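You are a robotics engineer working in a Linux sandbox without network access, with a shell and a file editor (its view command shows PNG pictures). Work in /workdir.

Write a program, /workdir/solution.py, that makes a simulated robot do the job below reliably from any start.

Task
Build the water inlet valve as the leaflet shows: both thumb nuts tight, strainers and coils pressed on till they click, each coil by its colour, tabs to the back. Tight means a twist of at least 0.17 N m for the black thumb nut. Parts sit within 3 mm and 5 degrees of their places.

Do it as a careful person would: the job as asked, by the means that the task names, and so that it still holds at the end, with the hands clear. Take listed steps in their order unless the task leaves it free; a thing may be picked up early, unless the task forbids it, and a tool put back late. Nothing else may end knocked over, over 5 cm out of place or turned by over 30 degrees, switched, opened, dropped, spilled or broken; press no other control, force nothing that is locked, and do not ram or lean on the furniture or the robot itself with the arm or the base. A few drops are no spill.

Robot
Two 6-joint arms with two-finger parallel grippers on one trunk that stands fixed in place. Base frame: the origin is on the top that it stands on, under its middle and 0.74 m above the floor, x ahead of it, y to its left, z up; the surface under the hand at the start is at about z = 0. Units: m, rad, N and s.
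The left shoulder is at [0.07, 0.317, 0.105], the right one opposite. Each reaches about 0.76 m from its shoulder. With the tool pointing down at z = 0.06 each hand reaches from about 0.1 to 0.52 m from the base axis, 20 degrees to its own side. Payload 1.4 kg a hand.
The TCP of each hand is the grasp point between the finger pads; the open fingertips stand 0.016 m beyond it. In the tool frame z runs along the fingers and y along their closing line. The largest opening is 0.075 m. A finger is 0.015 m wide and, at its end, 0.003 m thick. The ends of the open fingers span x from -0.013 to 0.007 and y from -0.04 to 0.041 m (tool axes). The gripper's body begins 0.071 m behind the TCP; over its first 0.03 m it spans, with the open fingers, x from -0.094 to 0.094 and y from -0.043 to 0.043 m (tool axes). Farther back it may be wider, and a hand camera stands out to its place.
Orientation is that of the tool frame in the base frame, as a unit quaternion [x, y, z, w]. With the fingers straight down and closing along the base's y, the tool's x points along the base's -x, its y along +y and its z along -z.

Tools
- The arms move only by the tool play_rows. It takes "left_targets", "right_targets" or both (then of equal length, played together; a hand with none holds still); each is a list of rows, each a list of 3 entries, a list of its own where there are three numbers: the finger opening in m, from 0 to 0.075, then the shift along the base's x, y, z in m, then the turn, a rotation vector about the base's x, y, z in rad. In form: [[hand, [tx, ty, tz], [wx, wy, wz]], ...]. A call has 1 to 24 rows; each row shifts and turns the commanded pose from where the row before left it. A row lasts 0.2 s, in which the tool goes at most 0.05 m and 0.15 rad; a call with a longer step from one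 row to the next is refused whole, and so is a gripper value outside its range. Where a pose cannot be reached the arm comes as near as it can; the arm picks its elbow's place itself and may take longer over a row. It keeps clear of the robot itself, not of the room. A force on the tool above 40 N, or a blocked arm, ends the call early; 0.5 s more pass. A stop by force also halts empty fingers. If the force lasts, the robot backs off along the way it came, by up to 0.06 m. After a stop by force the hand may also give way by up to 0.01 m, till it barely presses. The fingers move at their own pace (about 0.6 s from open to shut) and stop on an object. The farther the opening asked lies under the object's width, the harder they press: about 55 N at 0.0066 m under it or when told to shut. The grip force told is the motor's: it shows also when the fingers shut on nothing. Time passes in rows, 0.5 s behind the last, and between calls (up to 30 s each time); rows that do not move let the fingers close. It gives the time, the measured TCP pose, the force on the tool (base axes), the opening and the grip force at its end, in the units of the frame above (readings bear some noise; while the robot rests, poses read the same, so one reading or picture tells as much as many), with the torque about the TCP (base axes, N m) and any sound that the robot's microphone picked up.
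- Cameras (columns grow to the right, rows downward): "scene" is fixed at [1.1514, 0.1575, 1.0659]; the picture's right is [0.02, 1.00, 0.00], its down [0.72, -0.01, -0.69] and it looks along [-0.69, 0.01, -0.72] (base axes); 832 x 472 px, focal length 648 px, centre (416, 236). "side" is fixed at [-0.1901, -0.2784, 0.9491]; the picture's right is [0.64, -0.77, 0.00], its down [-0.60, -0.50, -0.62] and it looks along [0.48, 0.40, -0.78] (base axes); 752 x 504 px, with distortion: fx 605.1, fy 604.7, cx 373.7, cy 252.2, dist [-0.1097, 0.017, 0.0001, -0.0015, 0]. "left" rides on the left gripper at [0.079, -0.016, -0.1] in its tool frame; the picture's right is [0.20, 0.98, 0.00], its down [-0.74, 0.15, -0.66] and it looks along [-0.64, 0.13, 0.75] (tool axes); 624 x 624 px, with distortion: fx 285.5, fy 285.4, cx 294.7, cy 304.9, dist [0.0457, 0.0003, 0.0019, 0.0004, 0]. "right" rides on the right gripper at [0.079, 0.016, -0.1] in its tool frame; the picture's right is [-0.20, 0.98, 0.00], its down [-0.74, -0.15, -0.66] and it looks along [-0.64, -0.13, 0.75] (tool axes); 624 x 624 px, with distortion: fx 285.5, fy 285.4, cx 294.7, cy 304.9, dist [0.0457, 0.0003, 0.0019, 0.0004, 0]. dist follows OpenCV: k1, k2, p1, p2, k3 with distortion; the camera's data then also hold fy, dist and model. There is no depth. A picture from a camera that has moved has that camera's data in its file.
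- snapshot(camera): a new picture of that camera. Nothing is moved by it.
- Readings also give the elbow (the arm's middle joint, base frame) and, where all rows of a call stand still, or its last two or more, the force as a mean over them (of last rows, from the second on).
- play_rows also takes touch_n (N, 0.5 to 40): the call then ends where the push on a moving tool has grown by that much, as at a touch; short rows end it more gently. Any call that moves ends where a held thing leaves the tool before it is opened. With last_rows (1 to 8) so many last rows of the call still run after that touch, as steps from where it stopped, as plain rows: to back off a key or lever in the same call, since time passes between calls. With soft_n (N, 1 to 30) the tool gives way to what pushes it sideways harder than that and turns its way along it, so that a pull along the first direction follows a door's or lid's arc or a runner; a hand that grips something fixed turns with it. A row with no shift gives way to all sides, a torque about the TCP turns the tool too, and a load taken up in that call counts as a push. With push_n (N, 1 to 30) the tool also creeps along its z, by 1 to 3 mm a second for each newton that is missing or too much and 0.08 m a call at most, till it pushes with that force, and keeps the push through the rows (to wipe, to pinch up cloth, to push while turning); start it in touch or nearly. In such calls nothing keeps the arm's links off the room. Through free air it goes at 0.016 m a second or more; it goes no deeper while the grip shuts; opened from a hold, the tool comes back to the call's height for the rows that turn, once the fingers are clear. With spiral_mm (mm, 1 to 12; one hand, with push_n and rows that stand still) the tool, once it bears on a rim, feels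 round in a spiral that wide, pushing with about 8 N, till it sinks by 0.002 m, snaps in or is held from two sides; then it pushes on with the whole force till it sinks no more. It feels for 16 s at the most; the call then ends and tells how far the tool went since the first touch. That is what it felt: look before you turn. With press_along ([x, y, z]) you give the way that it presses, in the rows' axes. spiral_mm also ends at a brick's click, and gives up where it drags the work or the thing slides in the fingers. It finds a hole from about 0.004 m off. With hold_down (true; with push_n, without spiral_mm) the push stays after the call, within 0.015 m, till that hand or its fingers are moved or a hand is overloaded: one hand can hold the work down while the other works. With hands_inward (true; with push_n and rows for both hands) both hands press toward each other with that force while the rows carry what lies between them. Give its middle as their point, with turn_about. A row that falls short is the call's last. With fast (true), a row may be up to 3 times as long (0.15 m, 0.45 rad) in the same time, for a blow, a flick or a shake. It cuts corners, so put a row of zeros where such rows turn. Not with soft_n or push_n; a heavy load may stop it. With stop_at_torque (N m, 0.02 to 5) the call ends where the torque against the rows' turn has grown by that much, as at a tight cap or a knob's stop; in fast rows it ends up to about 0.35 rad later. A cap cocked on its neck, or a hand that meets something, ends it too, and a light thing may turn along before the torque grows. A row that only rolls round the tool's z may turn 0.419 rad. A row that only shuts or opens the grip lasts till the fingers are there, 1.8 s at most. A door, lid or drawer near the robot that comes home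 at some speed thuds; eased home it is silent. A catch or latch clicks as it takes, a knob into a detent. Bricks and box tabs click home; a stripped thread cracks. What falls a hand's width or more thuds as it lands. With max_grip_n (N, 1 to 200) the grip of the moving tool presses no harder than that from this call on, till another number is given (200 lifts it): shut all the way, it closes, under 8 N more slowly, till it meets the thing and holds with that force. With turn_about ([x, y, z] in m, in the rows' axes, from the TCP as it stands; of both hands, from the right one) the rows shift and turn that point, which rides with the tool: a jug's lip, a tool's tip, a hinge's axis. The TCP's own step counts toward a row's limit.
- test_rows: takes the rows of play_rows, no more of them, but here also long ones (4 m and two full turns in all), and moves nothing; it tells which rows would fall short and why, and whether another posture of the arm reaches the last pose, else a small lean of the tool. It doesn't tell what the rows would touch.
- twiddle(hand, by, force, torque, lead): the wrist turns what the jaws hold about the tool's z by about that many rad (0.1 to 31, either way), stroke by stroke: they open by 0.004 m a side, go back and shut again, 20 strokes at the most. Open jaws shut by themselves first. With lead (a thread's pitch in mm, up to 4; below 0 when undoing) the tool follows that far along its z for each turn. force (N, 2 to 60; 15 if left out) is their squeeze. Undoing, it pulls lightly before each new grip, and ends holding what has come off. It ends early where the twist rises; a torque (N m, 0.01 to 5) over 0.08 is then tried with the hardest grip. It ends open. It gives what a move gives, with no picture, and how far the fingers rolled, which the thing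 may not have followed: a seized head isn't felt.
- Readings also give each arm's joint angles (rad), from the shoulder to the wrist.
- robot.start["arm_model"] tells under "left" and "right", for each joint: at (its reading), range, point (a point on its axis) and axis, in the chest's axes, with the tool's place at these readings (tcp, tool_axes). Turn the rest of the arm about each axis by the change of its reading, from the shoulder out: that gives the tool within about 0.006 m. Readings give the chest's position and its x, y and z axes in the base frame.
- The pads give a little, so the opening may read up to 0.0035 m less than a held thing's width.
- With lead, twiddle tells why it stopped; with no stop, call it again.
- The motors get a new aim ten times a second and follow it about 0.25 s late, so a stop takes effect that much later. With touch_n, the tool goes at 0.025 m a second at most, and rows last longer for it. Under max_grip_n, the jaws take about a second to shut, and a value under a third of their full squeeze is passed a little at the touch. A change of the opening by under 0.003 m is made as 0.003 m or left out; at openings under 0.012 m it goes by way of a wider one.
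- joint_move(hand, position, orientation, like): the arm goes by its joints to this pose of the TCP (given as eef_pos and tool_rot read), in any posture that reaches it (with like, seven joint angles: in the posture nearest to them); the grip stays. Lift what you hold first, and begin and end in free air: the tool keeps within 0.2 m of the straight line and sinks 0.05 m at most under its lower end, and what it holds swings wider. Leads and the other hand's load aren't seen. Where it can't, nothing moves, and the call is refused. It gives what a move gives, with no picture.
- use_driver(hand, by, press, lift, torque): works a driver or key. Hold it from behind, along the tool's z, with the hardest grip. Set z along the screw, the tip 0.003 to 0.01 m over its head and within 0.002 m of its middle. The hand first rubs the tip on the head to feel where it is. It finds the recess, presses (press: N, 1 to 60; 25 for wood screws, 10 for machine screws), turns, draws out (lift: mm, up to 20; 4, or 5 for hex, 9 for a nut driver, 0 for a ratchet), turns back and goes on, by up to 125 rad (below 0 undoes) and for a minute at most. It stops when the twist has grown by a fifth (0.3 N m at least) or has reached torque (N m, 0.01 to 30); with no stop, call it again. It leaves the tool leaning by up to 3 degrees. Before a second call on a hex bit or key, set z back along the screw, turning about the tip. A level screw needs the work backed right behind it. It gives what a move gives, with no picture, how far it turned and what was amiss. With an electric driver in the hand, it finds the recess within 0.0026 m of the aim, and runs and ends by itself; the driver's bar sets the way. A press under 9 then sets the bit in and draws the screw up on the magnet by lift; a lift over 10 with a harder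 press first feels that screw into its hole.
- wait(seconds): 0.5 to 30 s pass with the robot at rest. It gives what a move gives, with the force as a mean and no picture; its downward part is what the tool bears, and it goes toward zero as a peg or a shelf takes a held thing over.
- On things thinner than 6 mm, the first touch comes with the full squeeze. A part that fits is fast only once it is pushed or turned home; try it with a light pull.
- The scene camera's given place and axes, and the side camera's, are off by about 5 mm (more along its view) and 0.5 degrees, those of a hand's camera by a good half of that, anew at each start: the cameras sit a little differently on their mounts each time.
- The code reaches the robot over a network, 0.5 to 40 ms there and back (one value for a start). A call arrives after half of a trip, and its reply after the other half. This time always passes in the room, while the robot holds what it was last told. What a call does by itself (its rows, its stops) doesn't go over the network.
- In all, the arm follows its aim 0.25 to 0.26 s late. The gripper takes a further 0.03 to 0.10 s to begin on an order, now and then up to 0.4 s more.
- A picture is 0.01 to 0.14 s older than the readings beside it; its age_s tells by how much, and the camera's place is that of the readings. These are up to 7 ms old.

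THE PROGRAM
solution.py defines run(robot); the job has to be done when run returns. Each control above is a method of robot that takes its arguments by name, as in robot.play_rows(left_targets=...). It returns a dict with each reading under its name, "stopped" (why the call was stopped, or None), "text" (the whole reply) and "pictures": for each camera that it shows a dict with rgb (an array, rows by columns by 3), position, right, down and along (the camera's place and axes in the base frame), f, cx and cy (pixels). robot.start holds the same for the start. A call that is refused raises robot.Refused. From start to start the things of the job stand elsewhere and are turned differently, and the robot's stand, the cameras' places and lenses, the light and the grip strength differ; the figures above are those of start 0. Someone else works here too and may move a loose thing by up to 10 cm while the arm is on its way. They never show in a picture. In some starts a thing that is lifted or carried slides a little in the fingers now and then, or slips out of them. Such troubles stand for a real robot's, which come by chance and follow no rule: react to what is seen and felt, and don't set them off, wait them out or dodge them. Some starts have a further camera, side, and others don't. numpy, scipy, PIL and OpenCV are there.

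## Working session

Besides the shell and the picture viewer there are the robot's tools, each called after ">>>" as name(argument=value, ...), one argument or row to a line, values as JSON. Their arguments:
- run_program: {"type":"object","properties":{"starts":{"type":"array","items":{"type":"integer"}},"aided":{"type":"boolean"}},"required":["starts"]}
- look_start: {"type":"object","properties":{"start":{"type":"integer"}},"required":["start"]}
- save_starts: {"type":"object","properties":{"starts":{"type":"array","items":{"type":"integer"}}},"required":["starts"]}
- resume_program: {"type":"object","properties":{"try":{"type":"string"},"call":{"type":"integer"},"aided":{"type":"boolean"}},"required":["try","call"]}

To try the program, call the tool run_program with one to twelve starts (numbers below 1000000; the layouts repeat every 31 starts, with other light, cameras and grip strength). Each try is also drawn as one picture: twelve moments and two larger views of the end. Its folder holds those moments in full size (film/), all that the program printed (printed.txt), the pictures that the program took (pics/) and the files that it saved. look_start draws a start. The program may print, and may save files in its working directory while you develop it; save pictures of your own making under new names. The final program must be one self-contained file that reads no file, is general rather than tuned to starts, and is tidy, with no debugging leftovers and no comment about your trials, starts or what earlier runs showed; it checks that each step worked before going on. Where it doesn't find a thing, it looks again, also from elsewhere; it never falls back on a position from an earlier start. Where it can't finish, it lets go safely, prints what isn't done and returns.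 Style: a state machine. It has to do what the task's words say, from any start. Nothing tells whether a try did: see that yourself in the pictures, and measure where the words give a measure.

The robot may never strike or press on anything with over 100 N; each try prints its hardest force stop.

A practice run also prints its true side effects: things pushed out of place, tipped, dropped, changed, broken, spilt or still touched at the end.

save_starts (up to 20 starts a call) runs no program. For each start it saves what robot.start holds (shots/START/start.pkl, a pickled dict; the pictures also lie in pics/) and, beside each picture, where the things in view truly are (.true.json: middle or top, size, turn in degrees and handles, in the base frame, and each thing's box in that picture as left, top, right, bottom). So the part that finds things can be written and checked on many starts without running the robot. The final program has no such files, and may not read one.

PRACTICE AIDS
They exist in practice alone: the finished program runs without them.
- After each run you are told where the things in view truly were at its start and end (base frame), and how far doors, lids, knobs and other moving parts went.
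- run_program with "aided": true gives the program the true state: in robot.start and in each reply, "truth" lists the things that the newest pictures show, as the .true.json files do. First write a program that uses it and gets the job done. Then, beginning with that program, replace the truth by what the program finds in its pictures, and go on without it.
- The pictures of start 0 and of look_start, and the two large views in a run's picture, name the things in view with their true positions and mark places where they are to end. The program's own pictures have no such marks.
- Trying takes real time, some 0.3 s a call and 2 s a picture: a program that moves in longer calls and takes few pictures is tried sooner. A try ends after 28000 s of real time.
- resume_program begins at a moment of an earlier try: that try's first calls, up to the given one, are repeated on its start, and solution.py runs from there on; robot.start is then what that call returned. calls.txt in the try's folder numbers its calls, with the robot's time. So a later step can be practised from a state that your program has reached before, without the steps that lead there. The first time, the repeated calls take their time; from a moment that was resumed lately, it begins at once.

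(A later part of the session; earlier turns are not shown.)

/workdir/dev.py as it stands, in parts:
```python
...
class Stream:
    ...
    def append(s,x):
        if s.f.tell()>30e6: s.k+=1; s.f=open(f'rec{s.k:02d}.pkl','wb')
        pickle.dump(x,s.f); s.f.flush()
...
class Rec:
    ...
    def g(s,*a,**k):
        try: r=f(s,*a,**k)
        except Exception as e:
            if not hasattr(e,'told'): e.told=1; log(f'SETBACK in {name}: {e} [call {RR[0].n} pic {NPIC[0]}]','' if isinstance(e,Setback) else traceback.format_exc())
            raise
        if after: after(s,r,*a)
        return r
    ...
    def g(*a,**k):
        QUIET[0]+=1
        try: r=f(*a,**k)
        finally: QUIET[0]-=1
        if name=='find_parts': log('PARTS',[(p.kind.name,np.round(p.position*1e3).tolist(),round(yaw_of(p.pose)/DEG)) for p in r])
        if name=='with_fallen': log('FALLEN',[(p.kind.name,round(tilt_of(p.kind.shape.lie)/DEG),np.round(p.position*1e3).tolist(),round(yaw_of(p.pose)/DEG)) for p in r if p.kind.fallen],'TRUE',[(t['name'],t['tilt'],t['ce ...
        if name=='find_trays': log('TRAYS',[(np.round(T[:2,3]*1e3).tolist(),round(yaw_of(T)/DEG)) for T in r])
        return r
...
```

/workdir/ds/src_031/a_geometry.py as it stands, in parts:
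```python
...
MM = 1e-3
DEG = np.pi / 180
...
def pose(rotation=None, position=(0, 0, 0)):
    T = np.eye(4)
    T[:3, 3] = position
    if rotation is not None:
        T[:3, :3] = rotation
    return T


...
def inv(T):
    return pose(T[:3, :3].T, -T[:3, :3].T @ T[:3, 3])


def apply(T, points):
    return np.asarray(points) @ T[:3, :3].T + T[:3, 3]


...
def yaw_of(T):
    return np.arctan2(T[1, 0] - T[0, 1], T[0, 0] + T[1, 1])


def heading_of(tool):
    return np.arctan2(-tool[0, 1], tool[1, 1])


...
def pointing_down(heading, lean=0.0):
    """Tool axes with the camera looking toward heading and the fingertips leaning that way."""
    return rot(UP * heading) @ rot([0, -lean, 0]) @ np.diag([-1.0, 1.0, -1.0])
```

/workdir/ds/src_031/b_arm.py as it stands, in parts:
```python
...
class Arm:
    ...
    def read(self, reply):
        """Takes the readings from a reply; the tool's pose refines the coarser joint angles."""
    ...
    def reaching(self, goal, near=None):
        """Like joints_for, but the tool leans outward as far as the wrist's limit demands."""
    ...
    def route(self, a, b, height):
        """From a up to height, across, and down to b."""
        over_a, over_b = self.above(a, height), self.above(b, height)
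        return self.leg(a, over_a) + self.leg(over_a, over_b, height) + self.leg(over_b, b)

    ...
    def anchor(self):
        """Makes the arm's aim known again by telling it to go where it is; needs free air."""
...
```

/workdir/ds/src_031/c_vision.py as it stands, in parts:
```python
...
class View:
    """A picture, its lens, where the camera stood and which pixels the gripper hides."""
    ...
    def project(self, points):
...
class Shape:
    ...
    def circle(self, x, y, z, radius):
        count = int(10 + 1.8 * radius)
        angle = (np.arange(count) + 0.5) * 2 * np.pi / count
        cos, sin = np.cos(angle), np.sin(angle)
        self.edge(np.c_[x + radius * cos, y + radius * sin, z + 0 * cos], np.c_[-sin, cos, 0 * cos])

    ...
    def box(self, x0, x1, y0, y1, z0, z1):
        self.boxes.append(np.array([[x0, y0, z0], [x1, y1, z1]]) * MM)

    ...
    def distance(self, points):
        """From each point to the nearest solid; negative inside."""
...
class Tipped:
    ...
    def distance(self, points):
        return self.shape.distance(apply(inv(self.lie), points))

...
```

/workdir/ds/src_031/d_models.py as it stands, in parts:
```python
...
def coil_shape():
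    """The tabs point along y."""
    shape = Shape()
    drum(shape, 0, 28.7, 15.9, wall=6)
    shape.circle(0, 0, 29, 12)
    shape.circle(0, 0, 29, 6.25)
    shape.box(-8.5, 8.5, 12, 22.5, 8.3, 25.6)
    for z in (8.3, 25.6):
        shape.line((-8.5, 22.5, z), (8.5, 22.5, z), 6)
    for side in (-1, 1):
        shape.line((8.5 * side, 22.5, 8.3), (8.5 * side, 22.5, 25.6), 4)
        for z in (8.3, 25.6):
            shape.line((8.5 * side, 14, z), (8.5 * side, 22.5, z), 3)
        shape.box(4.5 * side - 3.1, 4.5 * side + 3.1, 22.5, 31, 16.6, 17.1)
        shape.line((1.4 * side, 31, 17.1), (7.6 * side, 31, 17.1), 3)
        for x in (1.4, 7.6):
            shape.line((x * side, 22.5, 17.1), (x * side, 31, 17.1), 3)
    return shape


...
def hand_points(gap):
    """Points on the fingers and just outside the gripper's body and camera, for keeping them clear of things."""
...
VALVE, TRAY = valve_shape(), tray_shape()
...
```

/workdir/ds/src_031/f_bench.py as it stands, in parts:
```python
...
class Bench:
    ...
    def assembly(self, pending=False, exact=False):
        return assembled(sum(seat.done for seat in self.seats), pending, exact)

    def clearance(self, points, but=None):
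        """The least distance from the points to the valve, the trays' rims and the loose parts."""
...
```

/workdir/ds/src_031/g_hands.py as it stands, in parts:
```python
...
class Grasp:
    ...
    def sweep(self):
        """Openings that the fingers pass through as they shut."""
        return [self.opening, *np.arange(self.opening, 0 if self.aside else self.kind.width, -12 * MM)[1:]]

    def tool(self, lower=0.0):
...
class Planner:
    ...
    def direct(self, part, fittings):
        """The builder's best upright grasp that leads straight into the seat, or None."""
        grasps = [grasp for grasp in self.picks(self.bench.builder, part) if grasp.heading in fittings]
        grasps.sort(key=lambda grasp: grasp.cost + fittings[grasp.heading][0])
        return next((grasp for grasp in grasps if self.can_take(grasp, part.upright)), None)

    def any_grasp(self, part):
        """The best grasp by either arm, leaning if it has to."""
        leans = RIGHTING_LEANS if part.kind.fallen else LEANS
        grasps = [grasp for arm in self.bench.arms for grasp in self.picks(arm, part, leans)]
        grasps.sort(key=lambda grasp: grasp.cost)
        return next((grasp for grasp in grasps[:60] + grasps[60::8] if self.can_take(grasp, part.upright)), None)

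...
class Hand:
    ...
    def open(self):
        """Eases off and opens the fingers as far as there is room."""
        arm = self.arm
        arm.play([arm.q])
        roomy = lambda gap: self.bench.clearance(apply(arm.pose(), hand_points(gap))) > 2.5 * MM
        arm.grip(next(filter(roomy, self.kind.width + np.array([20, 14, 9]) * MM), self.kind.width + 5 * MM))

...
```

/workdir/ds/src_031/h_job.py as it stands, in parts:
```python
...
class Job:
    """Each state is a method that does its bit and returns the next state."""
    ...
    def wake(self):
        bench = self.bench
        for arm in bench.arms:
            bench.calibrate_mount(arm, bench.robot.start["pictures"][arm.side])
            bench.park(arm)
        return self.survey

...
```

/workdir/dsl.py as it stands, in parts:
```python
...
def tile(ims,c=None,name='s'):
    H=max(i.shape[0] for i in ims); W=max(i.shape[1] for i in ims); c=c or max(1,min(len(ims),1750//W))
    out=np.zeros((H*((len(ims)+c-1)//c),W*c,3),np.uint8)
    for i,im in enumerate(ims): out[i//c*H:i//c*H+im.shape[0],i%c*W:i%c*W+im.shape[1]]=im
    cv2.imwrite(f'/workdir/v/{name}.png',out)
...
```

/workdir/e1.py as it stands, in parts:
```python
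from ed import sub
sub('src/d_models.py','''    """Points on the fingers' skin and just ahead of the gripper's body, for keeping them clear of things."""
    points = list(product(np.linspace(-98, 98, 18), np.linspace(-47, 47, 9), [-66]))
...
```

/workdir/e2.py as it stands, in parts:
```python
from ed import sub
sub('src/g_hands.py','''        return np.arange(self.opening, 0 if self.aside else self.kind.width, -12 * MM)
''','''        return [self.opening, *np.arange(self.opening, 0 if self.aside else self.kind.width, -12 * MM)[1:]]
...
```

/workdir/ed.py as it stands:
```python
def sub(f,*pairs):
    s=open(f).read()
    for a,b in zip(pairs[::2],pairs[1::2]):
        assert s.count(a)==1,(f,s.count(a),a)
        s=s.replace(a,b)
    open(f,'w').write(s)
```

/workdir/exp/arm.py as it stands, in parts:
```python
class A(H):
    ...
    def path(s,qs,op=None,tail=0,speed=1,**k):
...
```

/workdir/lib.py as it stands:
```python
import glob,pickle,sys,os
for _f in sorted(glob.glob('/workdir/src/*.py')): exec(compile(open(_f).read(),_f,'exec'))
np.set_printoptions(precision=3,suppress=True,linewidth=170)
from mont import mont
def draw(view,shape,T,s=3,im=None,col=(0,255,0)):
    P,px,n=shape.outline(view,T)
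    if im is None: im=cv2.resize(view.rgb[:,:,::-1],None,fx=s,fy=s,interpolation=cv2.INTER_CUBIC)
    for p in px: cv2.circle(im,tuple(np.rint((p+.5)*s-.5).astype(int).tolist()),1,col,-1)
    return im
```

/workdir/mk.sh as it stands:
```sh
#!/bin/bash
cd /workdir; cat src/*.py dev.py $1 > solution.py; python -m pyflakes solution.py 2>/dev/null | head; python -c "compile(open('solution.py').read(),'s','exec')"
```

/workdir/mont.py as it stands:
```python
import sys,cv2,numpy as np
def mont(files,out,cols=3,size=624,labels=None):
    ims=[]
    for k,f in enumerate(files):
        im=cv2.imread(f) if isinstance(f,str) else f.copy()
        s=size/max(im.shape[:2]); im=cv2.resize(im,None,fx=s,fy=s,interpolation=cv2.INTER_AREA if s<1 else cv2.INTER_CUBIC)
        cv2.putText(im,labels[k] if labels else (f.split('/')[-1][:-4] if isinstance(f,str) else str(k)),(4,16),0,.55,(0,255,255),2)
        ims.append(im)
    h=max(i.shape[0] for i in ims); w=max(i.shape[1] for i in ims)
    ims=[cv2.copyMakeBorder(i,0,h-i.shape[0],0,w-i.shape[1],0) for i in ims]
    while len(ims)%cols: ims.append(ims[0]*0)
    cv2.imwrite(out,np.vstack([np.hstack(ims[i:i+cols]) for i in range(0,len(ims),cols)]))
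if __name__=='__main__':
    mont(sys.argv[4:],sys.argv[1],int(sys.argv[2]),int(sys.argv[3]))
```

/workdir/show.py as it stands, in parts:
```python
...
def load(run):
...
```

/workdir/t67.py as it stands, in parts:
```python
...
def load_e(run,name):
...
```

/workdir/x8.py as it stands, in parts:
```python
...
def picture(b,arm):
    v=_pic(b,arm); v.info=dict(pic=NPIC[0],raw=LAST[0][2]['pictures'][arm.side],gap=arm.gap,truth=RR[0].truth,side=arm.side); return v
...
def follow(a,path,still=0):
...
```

```bash
cd /workdir && cat > e4.py <<'E'
from ed import sub
sub('src/g_hands.py','''grasps[:60] + grasps[60::8] if''','''grasps if''',
'''        return [self.opening, *np.arange(self.opening, 0 if self.aside else self.kind.width, -12 * MM)[1:]]
''','''        return [*np.arange(self.opening, 0 if self.aside else self.kind.width, -12 * MM), self.kind.width]
''')
sub('src/d_models.py','''        shape.box(4.5 * side - 3.1, 4.5 * side + 3.1, 22.5, 31, 16.6, 17.1)
''','')
E
python e4.py; for s in 15 12 29; do echo "== $s"; grep -E "SETBACK|=====|DROPPED|LANDED|STUCK|force" runs/031_start$s/log.txt | grep -v "slipped out" | tail -$([ $s = 12 ] && echo 7 || echo 17) | cut -c1-190; done
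```

```text
== 15
===== clamp plate at +0 mm call 1009 t 1426.9 wall 2599 right part [ 316.17 -278.92   12.1 ] heading 180 lean 0 cost 54.19 place None
SETBACK in take: the fingers did not get round the clamp plate [call 1035 pic 142] 
LANDED clamp plate [ 148.5  -155.33   18.  ] yaw -50.0 tilt 2 found [1] pic 144 call 1047
===== clamp plate at +0 mm call 1050 t 1479.6 wall 2738 right part [ 315.92 -277.01   13.67] heading 0 lean 0 cost 57.23 place None
SETBACK in take: the fingers did not get round the clamp plate [call 1077 pic 146] 
LANDED clamp plate [ 148.5  -155.33   18.  ] yaw -50.0 tilt 2 found [1] pic 148 call 1090
===== clamp plate at +0 mm call 1093 t 1539.4 wall 2880 right part [ 316.37 -276.27   13.97] heading 180 lean 0 cost 63.19 place None
SETBACK in take: the fingers did not get round the clamp plate [call 1119 pic 150] 
LANDED clamp plate [ 148.5  -155.33   18.  ] yaw -50.0 tilt 2 found [2] pic 152 call 1131
===== clamp plate at +0 mm call 1134 t 1590.5 wall 3009 right part [ 316.22 -278.06   13.09] heading 0 lean 0 cost 66.23 place None
SETBACK in take: the fingers did not get round the clamp plate [call 1161 pic 154] 
LANDED clamp plate [ 149.42 -154.94   18.  ] yaw -50.0 tilt 2 found [2] pic 156 call 1174
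===== clamp plate at +0 mm call 1177 t 1648.0 wall 3138 right part [ 316.7  -278.61   12.28] heading 180 lean 0 cost 72.19 place None
SETBACK in take: the fingers did not get round the clamp plate [call 1203 pic 158] 
LANDED clamp plate [ 148.5  -155.33   18.  ] yaw -50.0 tilt 2 found [2] pic 160 call 1215
===== clamp plate at +0 mm call 1218 t 1701.6 wall 3269 right part [ 316.45 -278.66   12.4 ] heading 0 lean 0 cost 75.23 place None
SETBACK in take: the fingers did not get round the clamp plate [call 1245 pic 162] 
== 12
===== clamp plate at +0 mm call 473 t 639.4 wall 984 right part [ 333.85 -102.47   13.39] heading 0 lean 0 cost 0.13 place (array([130.,  -2.]), 90)
===== clamp plate at +0 mm call 500 t 679.6 wall 1036 left part [128.72  -1.48   3.56] heading 180 lean 0 cost 0.02 place None
DROPPED clamp plate at [ -8.93   2.74 117.64] call 522
LANDED clamp plate [-11.54  -3.97  50.  ] yaw 0.0 tilt 50 found [] pic 105 call 552
LANDED clamp plate [-11.54  -3.97  50.  ] yaw 0.0 tilt 50 found [] pic 128 call 653
SETBACK in choose: no clamp plate is to be seen [call 653 pic 128] 
STUCK clamp plate no clamp plate is to be seen call 689
== 29
DROPPED red coil at [-71.3  -66.31 133.34] call 1174
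LANDED red coil [-65.12 -89.94  15.  ] yaw 173.0 tilt 90 found [90] pic 170 call 1209
===== red coil at -46 mm call 1222 t 1650.1 wall 2468 right part [245.38 134.09   1.33] heading 180 lean 0.46 cost 5.07 place (array([ 238.84, -289.55]), 150)
LANDED red coil [  19.35 -511.28   15.  ] yaw 145.0 tilt 0 found [0] pic 176 call 1265
===== red coil at -46 mm call 1280 t 1721.8 wall 2563 right part [ 272.76 -293.57   -1.97] heading -90 lean 0 cost 0.10 place (array([130.,   4.]), 135)
===== red coil at -46 mm call 1315 t 1763.0 wall 2605 left part [129.73   4.11   0.36] heading -105 lean 0 cost 0.47 place None
DROPPED red coil at [-82.54 -40.4  131.98] call 1332
LANDED red coil [ -42.96 -111.06   15.  ] yaw 58.0 tilt 180 found [180] pic 190 call 1367
===== red coil at -46 mm call 1378 t 1830.2 wall 2744 left part [258.02 112.19   3.67] heading 0 lean 0.69 cost 21.16 place (array([179.17, 126.9 ]), -15)
LANDED red coil [-110.56 -111.47   20.  ] yaw 82.0 tilt 90 found [90] pic 197 call 1432
===== red coil at -46 mm call 1444 t 1952.0 wall 2879 left part [194.33 120.7   -1.7 ] heading 180 lean 0.69 cost 3.13 place (array([237.56, 124.  ]), 0)
LANDED red coil [ -95.69 -102.31   15.  ] yaw -82.0 tilt 0 found [1] pic 207 call 1506
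===== red coil at -46 mm call 1515 t 2044.3 wall 3050 left part [207.04 126.94   3.58] heading 90 lean 0 cost 0.12 place None
===== white coil at +0 mm call 1573 t 2138.0 wall 3173 right part [ 253.44 -180.25    2.33] heading -90 lean 0 cost 0.01 place (array([130.,   4.]), 135)
===== white coil at +0 mm call 1605 t 2176.4 wall 3214 left part [130.5    3.67   0.18] heading 90 lean 0 cost 0.13 place None
DROPPED white coil at [-46.07 -75.82 131.15] call 1621
LANDED white coil [-24.78 -75.18  20.  ] yaw -65.0 tilt 90 found [90] pic 228 call 1659
```

```bash
cd /workdir && grep -E "^   \[" runs/031_start29/log.txt | grep -iv "heard\|left the\|slid" | cut -c1-250 | tail -5; grep -E "SETBACK|STUCK" runs/031_start{3,21,29}/log.txt | grep -v "slipped out" | cut -c1-190;  grep -B8 "did not get round" runs/031_start8/log.txt | cut -c1-190 | head -12; python show.py 031_start15 158 0.8 0,0,624,500; cp v/s.png v/a.png;  python show.py 031_start12 104 0.8 0,0,624,500; cp v/s.png v/b.png; python show.py 031_start8 132 0.8 0,0,624,500; python -c "
import cv2,numpy as np
ims=[cv2.imread('v/%s.png'%n)[:400,:499] for n in 'abs']; cv2.imwrite('v/s.png',np.hstack(ims))"
```

```text
   [1652 t=2250.8] play_rows {} None ['stops so far: 1, the hardest at 40 N']
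   [1654 t=2251.6] joint_move {'hand': 'left', 'position': [0.32281325307385467, 0.20462738843262204, 0.12569020072735548], 'orientation': [0.34742753326293613, 0.9374414583479186, -0.0030247911499894768, 0.022101401309820586], 'like': [0.39435005880
   [1655 t=2255.5] play_rows {} None ['stops so far: 1, the hardest at 40 N']
   [1657 t=2256.3] joint_move {'hand': 'left', 'position': [0.33759675235224773, 0.3025975830532455, 0.17056132532628018], 'orientation': [0.6077367939860706, 0.787005832476145, -0.0538659230193287, 0.0915219712491927], 'like': [0.02343410355966382, 
   [1658 t=2261.0] play_rows {} None ['stops so far: 1, the hardest at 40 N']
runs/031_start3/log.txt:SETBACK in take: the fingers did not get round the red coil [call 743 pic 136] 
runs/031_start21/log.txt:SETBACK in pick: the red coil is no longer where it was [call 601 pic 108] 
runs/031_start21/log.txt:SETBACK in pick: the fingers were stopped on their way down [call 817 pic 142] 
runs/031_start21/log.txt:SETBACK in pick: the red coil is no longer where it was [call 978 pic 166] 
runs/031_start29/log.txt:SETBACK in take: the fingers did not get round the red coil [call 680 pic 116] 
FALLEN [] TRUE [('red coil', 0, [0.322, -0.139, 0.015])]
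LANDED red coil [-30.47  87.14  15.  ] yaw -3.0 tilt 0 found [0] pic 130 call 743
===== red coil at -46 mm call 752 t 1097.1 wall 1662 right part [ 333.41 -130.58    0.86] heading -90 lean 0 cost 0.26 place None
   fit#131 red coil q=0.89 n=154 at [ 332.85 -129.91    0.08] tilt 0.6 moved [-0.56  0.67 -0.77] [0.41 0.28 0.45]
   fit#131 red coil q=0.89 n=154 at [ 332.85 -129.91    0.08] tilt 0.6 moved [-0.56  0.67 -0.77] [0.41 0.28 0.45]
   fit#132 red coil q=0.87 n=152 at [ 333.33 -130.28    0.02] tilt 0.7 moved [-0.14  0.02 -0.06] [-0.01  0.29  0.17]
   settle False calls=10 from [  2.7    0.25 -10.12] [ 0.32 -0.39  0.12] to [  1.94  -0.38 -10.24] [-0.29  0.34  0.08]
   settle False calls=10 from [  1.94  -0.38 -10.24] [-0.29  0.34  0.08] to [  1.86  -0.44 -10.29] [-0.4   0.47  0.07]
SETBACK in take: the fingers did not get round the red coil [call 779 pic 132] 
```

View /workdir/v/s.png

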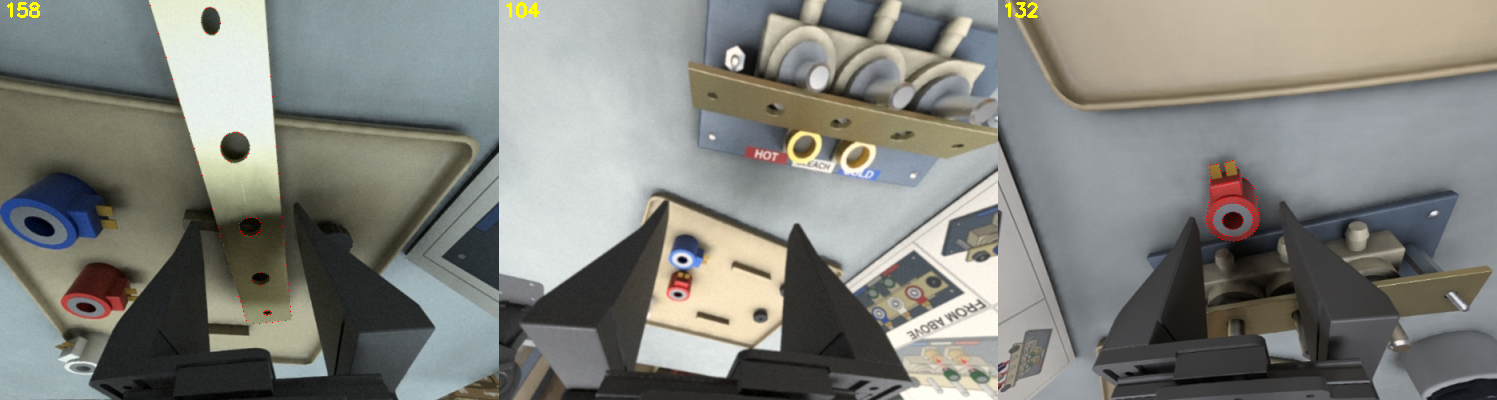

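```bash
cd /workdir && cat > t98.py <<'E'
exec(open('/workdir/t67.py').read().split("if __name__")[0])
from show import load
def hull(gap,slope):
    P=[]
    for z in np.arange(15.6,-60,-1.5):
        th=2.5+(15.6-z)/69.2*20.5
        P+=[(x,s*(gap*500+t),z) for s in(-1,1) for t in np.linspace(0,th,6) for x in np.linspace(-4.8-slope*(15.6-z),7,30)]
    return np.array(P)*MM
for run,name,call in [('031_start8','s130_red_coil',779),('031_start3',None,743),('031_start29',None,680),('031_start21',None,817),('030_start8','s213_white_coil',1359),('030_start8','s243_white_coil',1675)]:
    REC,_,_=load(run); npic=sum(r[0]=='snapshot' for r in REC[:call])
    name=name or [os.path.basename(f)[:-4] for f in sorted(glob.glob(f'runs/{run}/s[0-9]*.pkl')) if int(os.path.basename(f)[1:4])<=npic][-1]
    b,views,tr=load_e(run,name); a=[a for a in b.arms if a.side+'_targets' in REC[call][1]][0]; a.link=None; a.read(REC[call][2]); T=a.pose()
    print(run,call,'tool',apply(inv(b.valve),T[:3,3])*1e3,'lean',np.hypot(*T[:2,2]).round(2),'heading',round((heading_of(T)-yaw_of(b.valve))/DEG),'gap',a.gap,'F',a.force,'model %.1f'%(b.clearance(apply(T,hand_points(a.gap)))*1e3),'hulls',[round(b.clearance(apply(T,hull(a.gap,s)))*1e3,1) for s in(.75,.9,1.0,1.14,1.3)])
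    P=hull(a.gap,1.14); d=np.min([b.assembly().distance(apply(inv(b.valve)@T,P))]+[TRAY.distance(apply(inv(t)@T,P)) for t in b.trays],0); print('    nearest',P[d.argmin()]*1e3,apply(inv(b.valve)@T,P[d.argmin()])*1e3, 'torque',T[:3,:3].T@a.torque,'F tool',T[:3,:3].T@a.force)
E
python t98.py; grep -B6 "stopped on their way" runs/031_start21/log.txt | cut -c1-330
```

```text
031_start8 779 tool [-28.464  83.055  40.406] lean 0.01 heading 267 gap 0.0519 F [-0.9 -1.7  7. ] model 12.7 hulls [np.float64(10.8), np.float64(3.7), np.float64(0.0), np.float64(-3.3), np.float64(-4.4)]
    nearest [-64.65   29.561 -36.9  ] [-1.443 17.204 77.128] torque [-0.118 -0.709 -0.022] F tool [ 1.026  1.543 -7.019]
PARTS [('blue coil', [257.0, -22.0, 6.0], -89)]
FALLEN [('red coil', 90, [188.0, 115.0, 1.0], -142)] TRUE [('red coil', 90, [0.185, 0.11, 0.015])]
LANDED red coil [-120.13  -94.84   15.  ] yaw 125.0 tilt 90 found [90] pic 141 call 800
===== red coil at -46 mm call 811 t 1264.6 wall 1966 right part [188.25 115.1    0.61] heading 180 lean 0.69 cost 3.10 place (array([244.55,  90.  ]), 0)
   fit#142 fallen q=0.84 n=160 at [188.58 107.22  -1.35] tilt 0.7 moved [ 2.14  1.92 -1.96] [0.38 0.44 0.41]
   [817 t=1276.2] play_rows {} None ["right hand out of reach, approached as far as the arm can: row 4 (row 4: the arm would meet the robot's body; short by 0.004 m and 0.0 rad)"]
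SETBACK in pick: the fingers were stopped on their way down [call 817 pic 142] Traceback (most recent call last):
  File "/workdir/t98.py", line 11, in <module>
    name=name or [os.path.basename(f)[:-4] for f in sorted(glob.glob(f'runs/{run}/s[0-9]*.pkl')) if int(os.path.basename(f)[1:4])<=npic][-1]
                 ~~~~~~~~~~~~~~~~~~~~~~~~~~~~~~~~~~~~~~~~~~~~~~~~~~~~~~~~~~~~~~~~~~~~~~~~~~~~~~~~~~~~~~~~~~~~~~~~~~~~~~~~~~~~~~~~~~~~~~~^^^^
IndexError: list index out of range
```

```bash
cd /workdir && ls runs/031_start3 | tr '\n' ' '; du -sh runs/031_start3; python - <<'E'
s=open('/workdir/t98.py').read()
s=s.replace("if int(os.path.basename(f)[1:4])<=npic][-1]","][0]").replace("('031_start8','s130_red_coil',779),","").replace("('031_start21',None,817),","").replace("    REC,_,_=load(run);","    if not glob.glob(f'runs/{run}/s[0-9]*.pkl'): continue\n    REC,_,_=load(run);")
open('/workdir/t98.py','w').write(s)
E
python t98.py; grep -n -m1 -B12 "hardest at 40" runs/031_start29/log.txt | cut -c1-260;  grep -B6 "did not get round" runs/031_start3/log.txt | cut -c1-200
```

```text
calls.txt film film.png log.txt pics printed.txt rec00.pkl rec01.pkl rec02.pkl rec03.pkl rec04.pkl s102_red_coil.pkl s108_red_coil.pkl s114_red_coil.pkl s124_red_coil.pkl s134_red_coil.pkl s138_red_coil.pkl s144_red_coil.pkl s150_red_coil.pkl s160_red_coil.pkl s170_red_coil.pkl s176_red_coil.pkl s196_white_coil.pkl s206_white_coil.pkl s216_white_coil.pkl s222_white_coil.pkl s236_white_coil.pkl solution.py 291M	runs/031_start3
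93-   fit#52 valve q=0.81 n=473 at [319.49 213.59  -0.7 ] tilt 0.4 moved [-0.54  0.21 -0.7 ] [-0.03  0.36 -0.  ]
94-   fit#52 valve q=0.81 n=473 at [319.49 213.58  -0.69] tilt 0.4 moved [-0. -0.  0.] [-0.    0.   -0.01]
95- RIM [ 0.95 -0.21 -1.41]
96- ENTER False [0.17 1.   2.5 ] F [-0.1 -0.3  0. ]
97-   fit#53 valve q=0.80 n=481 at [319.82 213.55   0.31] tilt 0.2 moved [ 0.33 -0.03  0.31] [-0.01  0.24  0.01]
98-   fit#53 valve q=0.81 n=481 at [319.83 213.57   0.32] tilt 0.2 moved [0.01 0.02 0.01] [ 0.01 -0.    0.  ]
99-   settle True calls=2 from [ 0.01 -0.96 -0.14] [-0.1  -0.02 -0.3 ] to [-0.1   0.26  0.17] [ 0.29 -0.05 -0.3 ]
100-   fit#54 valve q=0.81 n=483 at [320.   213.68   0.29] tilt 0.2 moved [0.18 0.11 0.29] [ 0.02  0.22 -0.01]
101-   fit#54 valve q=0.81 n=483 at [320.01 213.68   0.3 ] tilt 0.2 moved [0. 0. 0.] [-0.   -0.    0.01]
102- ALIGNED [ 0.66 -0.55  2.33] [-0.31  0.06  0.31] call 265
103- ENTER True [-0.86 -0.35 -4.73] F [-0.9  0.1  1.7]
104- LOWER short -2.6 F [ 3.1 -0.8  1.2]
105:   [269 t=402.8] play_rows {} stopped in row 1 (left hand): the force on the tool passed its limit at 40 N (the readings are from after the stop); the commanded pose is now the measured one ['stops so far: 1, the hardest at 40 N', 'stopped in row 1 (left h
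LANDED red coil [-134.13 -127.04   19.  ] yaw 323.0 tilt 180 found [179] pic 134 call 709
===== red coil at -46 mm call 716 t 1063.1 wall 1721 left part [340.57 385.23   5.93] heading 0 lean -0.69 cost 21.29 place (array([121.21, 484.  ]), 0)
   fit#135 fallen q=0.90 n=92 at [340.71 383.08   4.49] tilt 0.5 moved [-0.08 -0.34 -1.44] [-0.59  0.25  0.53]
   fit#136 fallen q=0.88 n=95 at [341.8  381.46   3.96] tilt 0.6 moved [-0.07 -0.33 -0.53] [-0.19  0.09 -0.42]
   settle False calls=10 from [ 1.51 -2.64 -9.69] [-0.57  0.39 -0.33] to [-1.36 -0.63 -9.51] [ 0.07  0.88 -0.11]
   settle False calls=10 from [-1.36 -0.63 -9.51] [ 0.07  0.88 -0.11] to [ -2.97   1.17 -10.33] [ 1.53  2.2  -0.34]
SETBACK in take: the fingers did not get round the red coil [call 743 pic 136] Traceback (most recent call last):
  File "/workdir/t98.py", line 13, in <module>
    b,views,tr=load_e(run,name); a=[a for a in b.arms if a.side+'_targets' in REC[call][1]][0]; a.link=None; a.read(REC[call][2]); T=a.pose()
                                                                              ~~~^^^^^^
IndexError: list index out of range
```

```bash
cd /workdir && sed -i 's/^    name=name or/    if call>=len(REC): print(run,len(REC)); continue\n    name=name or/' t98.py && python t98.py; python - <<'E'
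from show import load
REC,_,_=load('031_start29')
for n in range(266,274):
    name,k,r=REC[n]; print(n,name,len(k.get('left_targets',[])),k.get('left_targets',[[0]])[-1][0],r.get('left_eef_pos'),r.get('left_wrist_force'),r.get('left_finger_gap'),r.get('stopped'))
E
sed -n 106,112p runs/031_start29/log.txt | cut -c1-200; grep -l "passed its limit" runs/02*/log.txt runs/03*/log.txt
```

```text
031_start3 467
031_start29 680 tool [-55.178 -78.28   29.26 ] lean 0.58 heading -97 gap 0.0518 F [-2.3 -0.4  5.4] model 10.8 hulls [np.float64(11.6), np.float64(11.6), np.float64(11.6), np.float64(8.7), np.float64(2.1)]
    nearest [-81.75   48.396 -51.9  ] [ -19.54  -180.347   23.685] torque [-0.217 -0.824 -0.053] F tool [ 2.326 -2.13  -4.966]
030_start8 1359 tool [285.277 338.125  30.514] lean 0.67 heading -14 gap 0.0589 F [-1.6 -1.4  1. ] model 3.5 hulls [np.float64(3.5), np.float64(3.5), np.float64(3.5), np.float64(3.5), np.float64(3.5)]
    nearest [ -4.8  -31.95  15.6 ] [270.586 308.626  16.331] torque [ 0.094 -0.05  -0.035] F tool [-0.764  0.829 -2.061]
030_start8 1675 tool [ 28.97  167.259  35.049] lean 0.62 heading 88 gap 0.0519 F [-1.2 -6.7 10.7] model -3.5 hulls [np.float64(7.1), np.float64(7.1), np.float64(7.1), np.float64(7.1), np.float64(7.1)]
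    nearest [ 7.    28.894 14.1  ] [  0.207 171.363  19.604] torque [-0.574  2.085  0.105] F tool [-10.683  -4.439  -5.196]
266 play_rows 6 0.0 [0.3743, 0.2158, 0.0592] [-0.9, 0.1, 1.7] 0.0104 None
267 play_rows 6 0.0 [0.3735, 0.2162, 0.0555] [3.1, -0.8, 1.2] 0.0104 None
268 play_rows 1 0.0 [0.3732, 0.2157, 0.0553] [0.4, 0.6, 1.4] 0.0104 None
269 play_rows 1 0.0175 [0.3746, 0.2161, 0.0561] [0.2, -0.4, 0.6] 0.017 stopped in row 1 (left hand): the force on the tool passed its limit at 40 N (the readings are from after the stop); the commanded pose is now the measured one
270 joint_move 0 0 [0.3747, 0.2163, 0.0561] [-0.4, 0.8, -0.1] 0.02 None
271 play_rows 9 0.0175 [0.3735, 0.2179, 0.0799] [4.5, -1.6, 0.6] 0.017 None
272 snapshot 0 0 None None None None
273 test_rows 20 0.012 None None None None
   [270 t=404.0] joint_move {'hand': 'left', 'position': [0.3745996914569012, 0.21609670398602032, 0.05607686677764355], 'orientation': [0.7305391897408541, 0.6827275387961184, 0.0038990256574090052, 
   [271 t=406.4] play_rows {} None ['stops so far: 1, the hardest at 40 N']
 INSEAT 55 [-0.35 -0.01  0.78] [-0.27  0.23  0.  ]
   truth diaphragm [45.57 13.47 40.  ] yaw 179 tilt 0
===== guide tube at -46 mm call 274 t 406.4 wall 632 left part [313.99 394.84   3.51] heading 15 lean 0 cost 0.00 place None
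   [275 t=408.3] joint_move {'hand': 'left', 'position': [0.373514223245074, 0.2179274170761238, 0.07990706872899701], 'orientation': [0.728423667923448, 0.6850945423222908, 0.0002504355242417557, 0.0
   [276 t=413.7] play_rows {} None ['stops so far: 1, the hardest at 40 N']
runs/031_start29/log.txt
```

```bash
cd /workdir && cat > x10.py <<'E'
def experiment(R):
    j=Job(R); j.wake(); b=j.bench; L,Rr=b.arms; out=[]
    Rr.anchor(); Rr.follow(Rr.route(Rr.q,Rr.reaching(pose(pointing_down(np.pi/2,.65),[.29,-.07,.15])),.15),still=3)
    for h,gap in((0,.052),(-np.pi/2,.052),(np.pi/2-.5,.052)):
        L.opening=gap; L.anchor(); L.follow(L.route(L.q,L.reaching(pose(pointing_down(h),[.27,.10+.06*(h<0),.21])),.21),still=3)
        v=b.picture(Rr); out.append((v.rgb,v.camera,L.pose(),L.gap,v.focal,v.centre,v.dist))
    pickle.dump(out,open('g.pkl','wb'))
E
./mk.sh x10.py
```

```text
(no output)
```

>>> run_program(
  starts=[0],
  aided=true,
)

```text
start 0: the program ran to its end; ended at 36 s after 17 calls; force stops 0; side effects: none; picture: runs/033_start0/film.png
truly, at the start (base frame, m): valve body middle [0.334, 0.183, 0.033], turned -162.0 degrees; diaphragm middle [0.167, 0.442, 0.007], turned 27.0 degrees; guide tube middle [0.326, 0.53, 0.027], turned -90.0 degrees; diaphragm middle [0.164, 0.538, 0.007], turned -103.0 degrees; guide tube middle [0.326, 0.46, 0.027], turned -90.0 degrees; diaphragm middle [0.256, 0.39, 0.011], turned -90.0 degrees; guide tube middle [0.326, 0.39, 0.027], turned -90.0 degrees; clamp plate middle [0.349, -0.1, 0.018], turned -89.0 degrees; black thumb nut middle [0.414, -0.039, 0.011], turned -89.0 degrees; strainer middle [0.396, 0.475, 0.013], turned -90.0 degrees; black thumb nut middle [0.416, -0.119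, 0.011], turned -89.0 degrees; strainer middle [0.396, 0.405, 0.013], turned -90.0 degrees; red coil middle [0.254, -0.103, 0.019], turned -89.0 degrees; white coil middle [0.262, -0.185, 0.019], turned -142.0 degrees; blue coil middle [0.253, -0.031, 0.019], turned -89.0 degrees; seal tray middle [0.334, 0.46, 0.007], turned -90.0 degrees
truly, at the end (base frame, m): valve body middle [0.334, 0.183, 0.033], turned -162.0 degrees; diaphragm middle [0.167, 0.442, 0.007], turned 27.0 degrees; guide tube middle [0.326, 0.53, 0.027], turned -90.0 degrees; diaphragm middle [0.164, 0.538, 0.007], turned -103.0 degrees; guide tube middle [0.326, 0.46, 0.027], turned -90.0 degrees; diaphragm middle [0.256, 0.39, 0.011], turned -90.0 degrees; guide tube middle [0.326, 0.39, 0.027], turned -90.0 degrees; clamp plate middle [0.349, -0.1, 0.018], turned -89.0 degrees; black thumb nut middle [0.414, -0.039, 0.011], turned -89.0 degrees; strainer middle [0.396, 0.475, 0.013], turned -90.0 degrees; black thumb nut middle [0.416, -0.119, 0.011], turned -89.0 degrees; strainer middle [0.396, 0.405, 0.013], turned -90.0 degrees; red coil middle [0.254, -0.103, 0.019], turned -89.0 degrees; white coil middle [0.262, -0.185, 0.019], turned -142.0 degrees; blue coil middle [0.253, -0.031, 0.019], turned -89.0 degrees; coil tray middle [0.329, -0.101, 0.008], turned -89.0 degrees
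```

```bash
cd /workdir && cat > t99.py <<'E'
exec(open('/workdir/dsl.py').read())
ims=[]
for rgb,cam,T,gap,f,c,d in pickle.load(open('runs/033_start0/g.pkl','rb')):
    v=View.__new__(View); v.rgb,v.camera,v.focal,v.centre,v.dist=rgb,cam,f,c,d
    x0,y0=np.clip(v.project(apply(T,[-.02,0,-.06])).astype(int)-[160,130],0,None)
    im=cv2.resize(np.ascontiguousarray((255*(rgb[y0:y0+260,x0:x0+320,::-1]/255)**.6).astype(np.uint8)),None,fx=2,fy=2,interpolation=cv2.INTER_CUBIC); ims.append(im.copy())
    for p in v.project(apply(T,hand_points(gap))): cv2.circle(im,tuple(np.rint((p-[x0,y0])*2+.5).astype(int).tolist()),1,(0,255,0),-1)
    ims.append(im)
tile(ims[::2]+ims[1::2],3)
E
python t99.py
```

```text
(no output)
```

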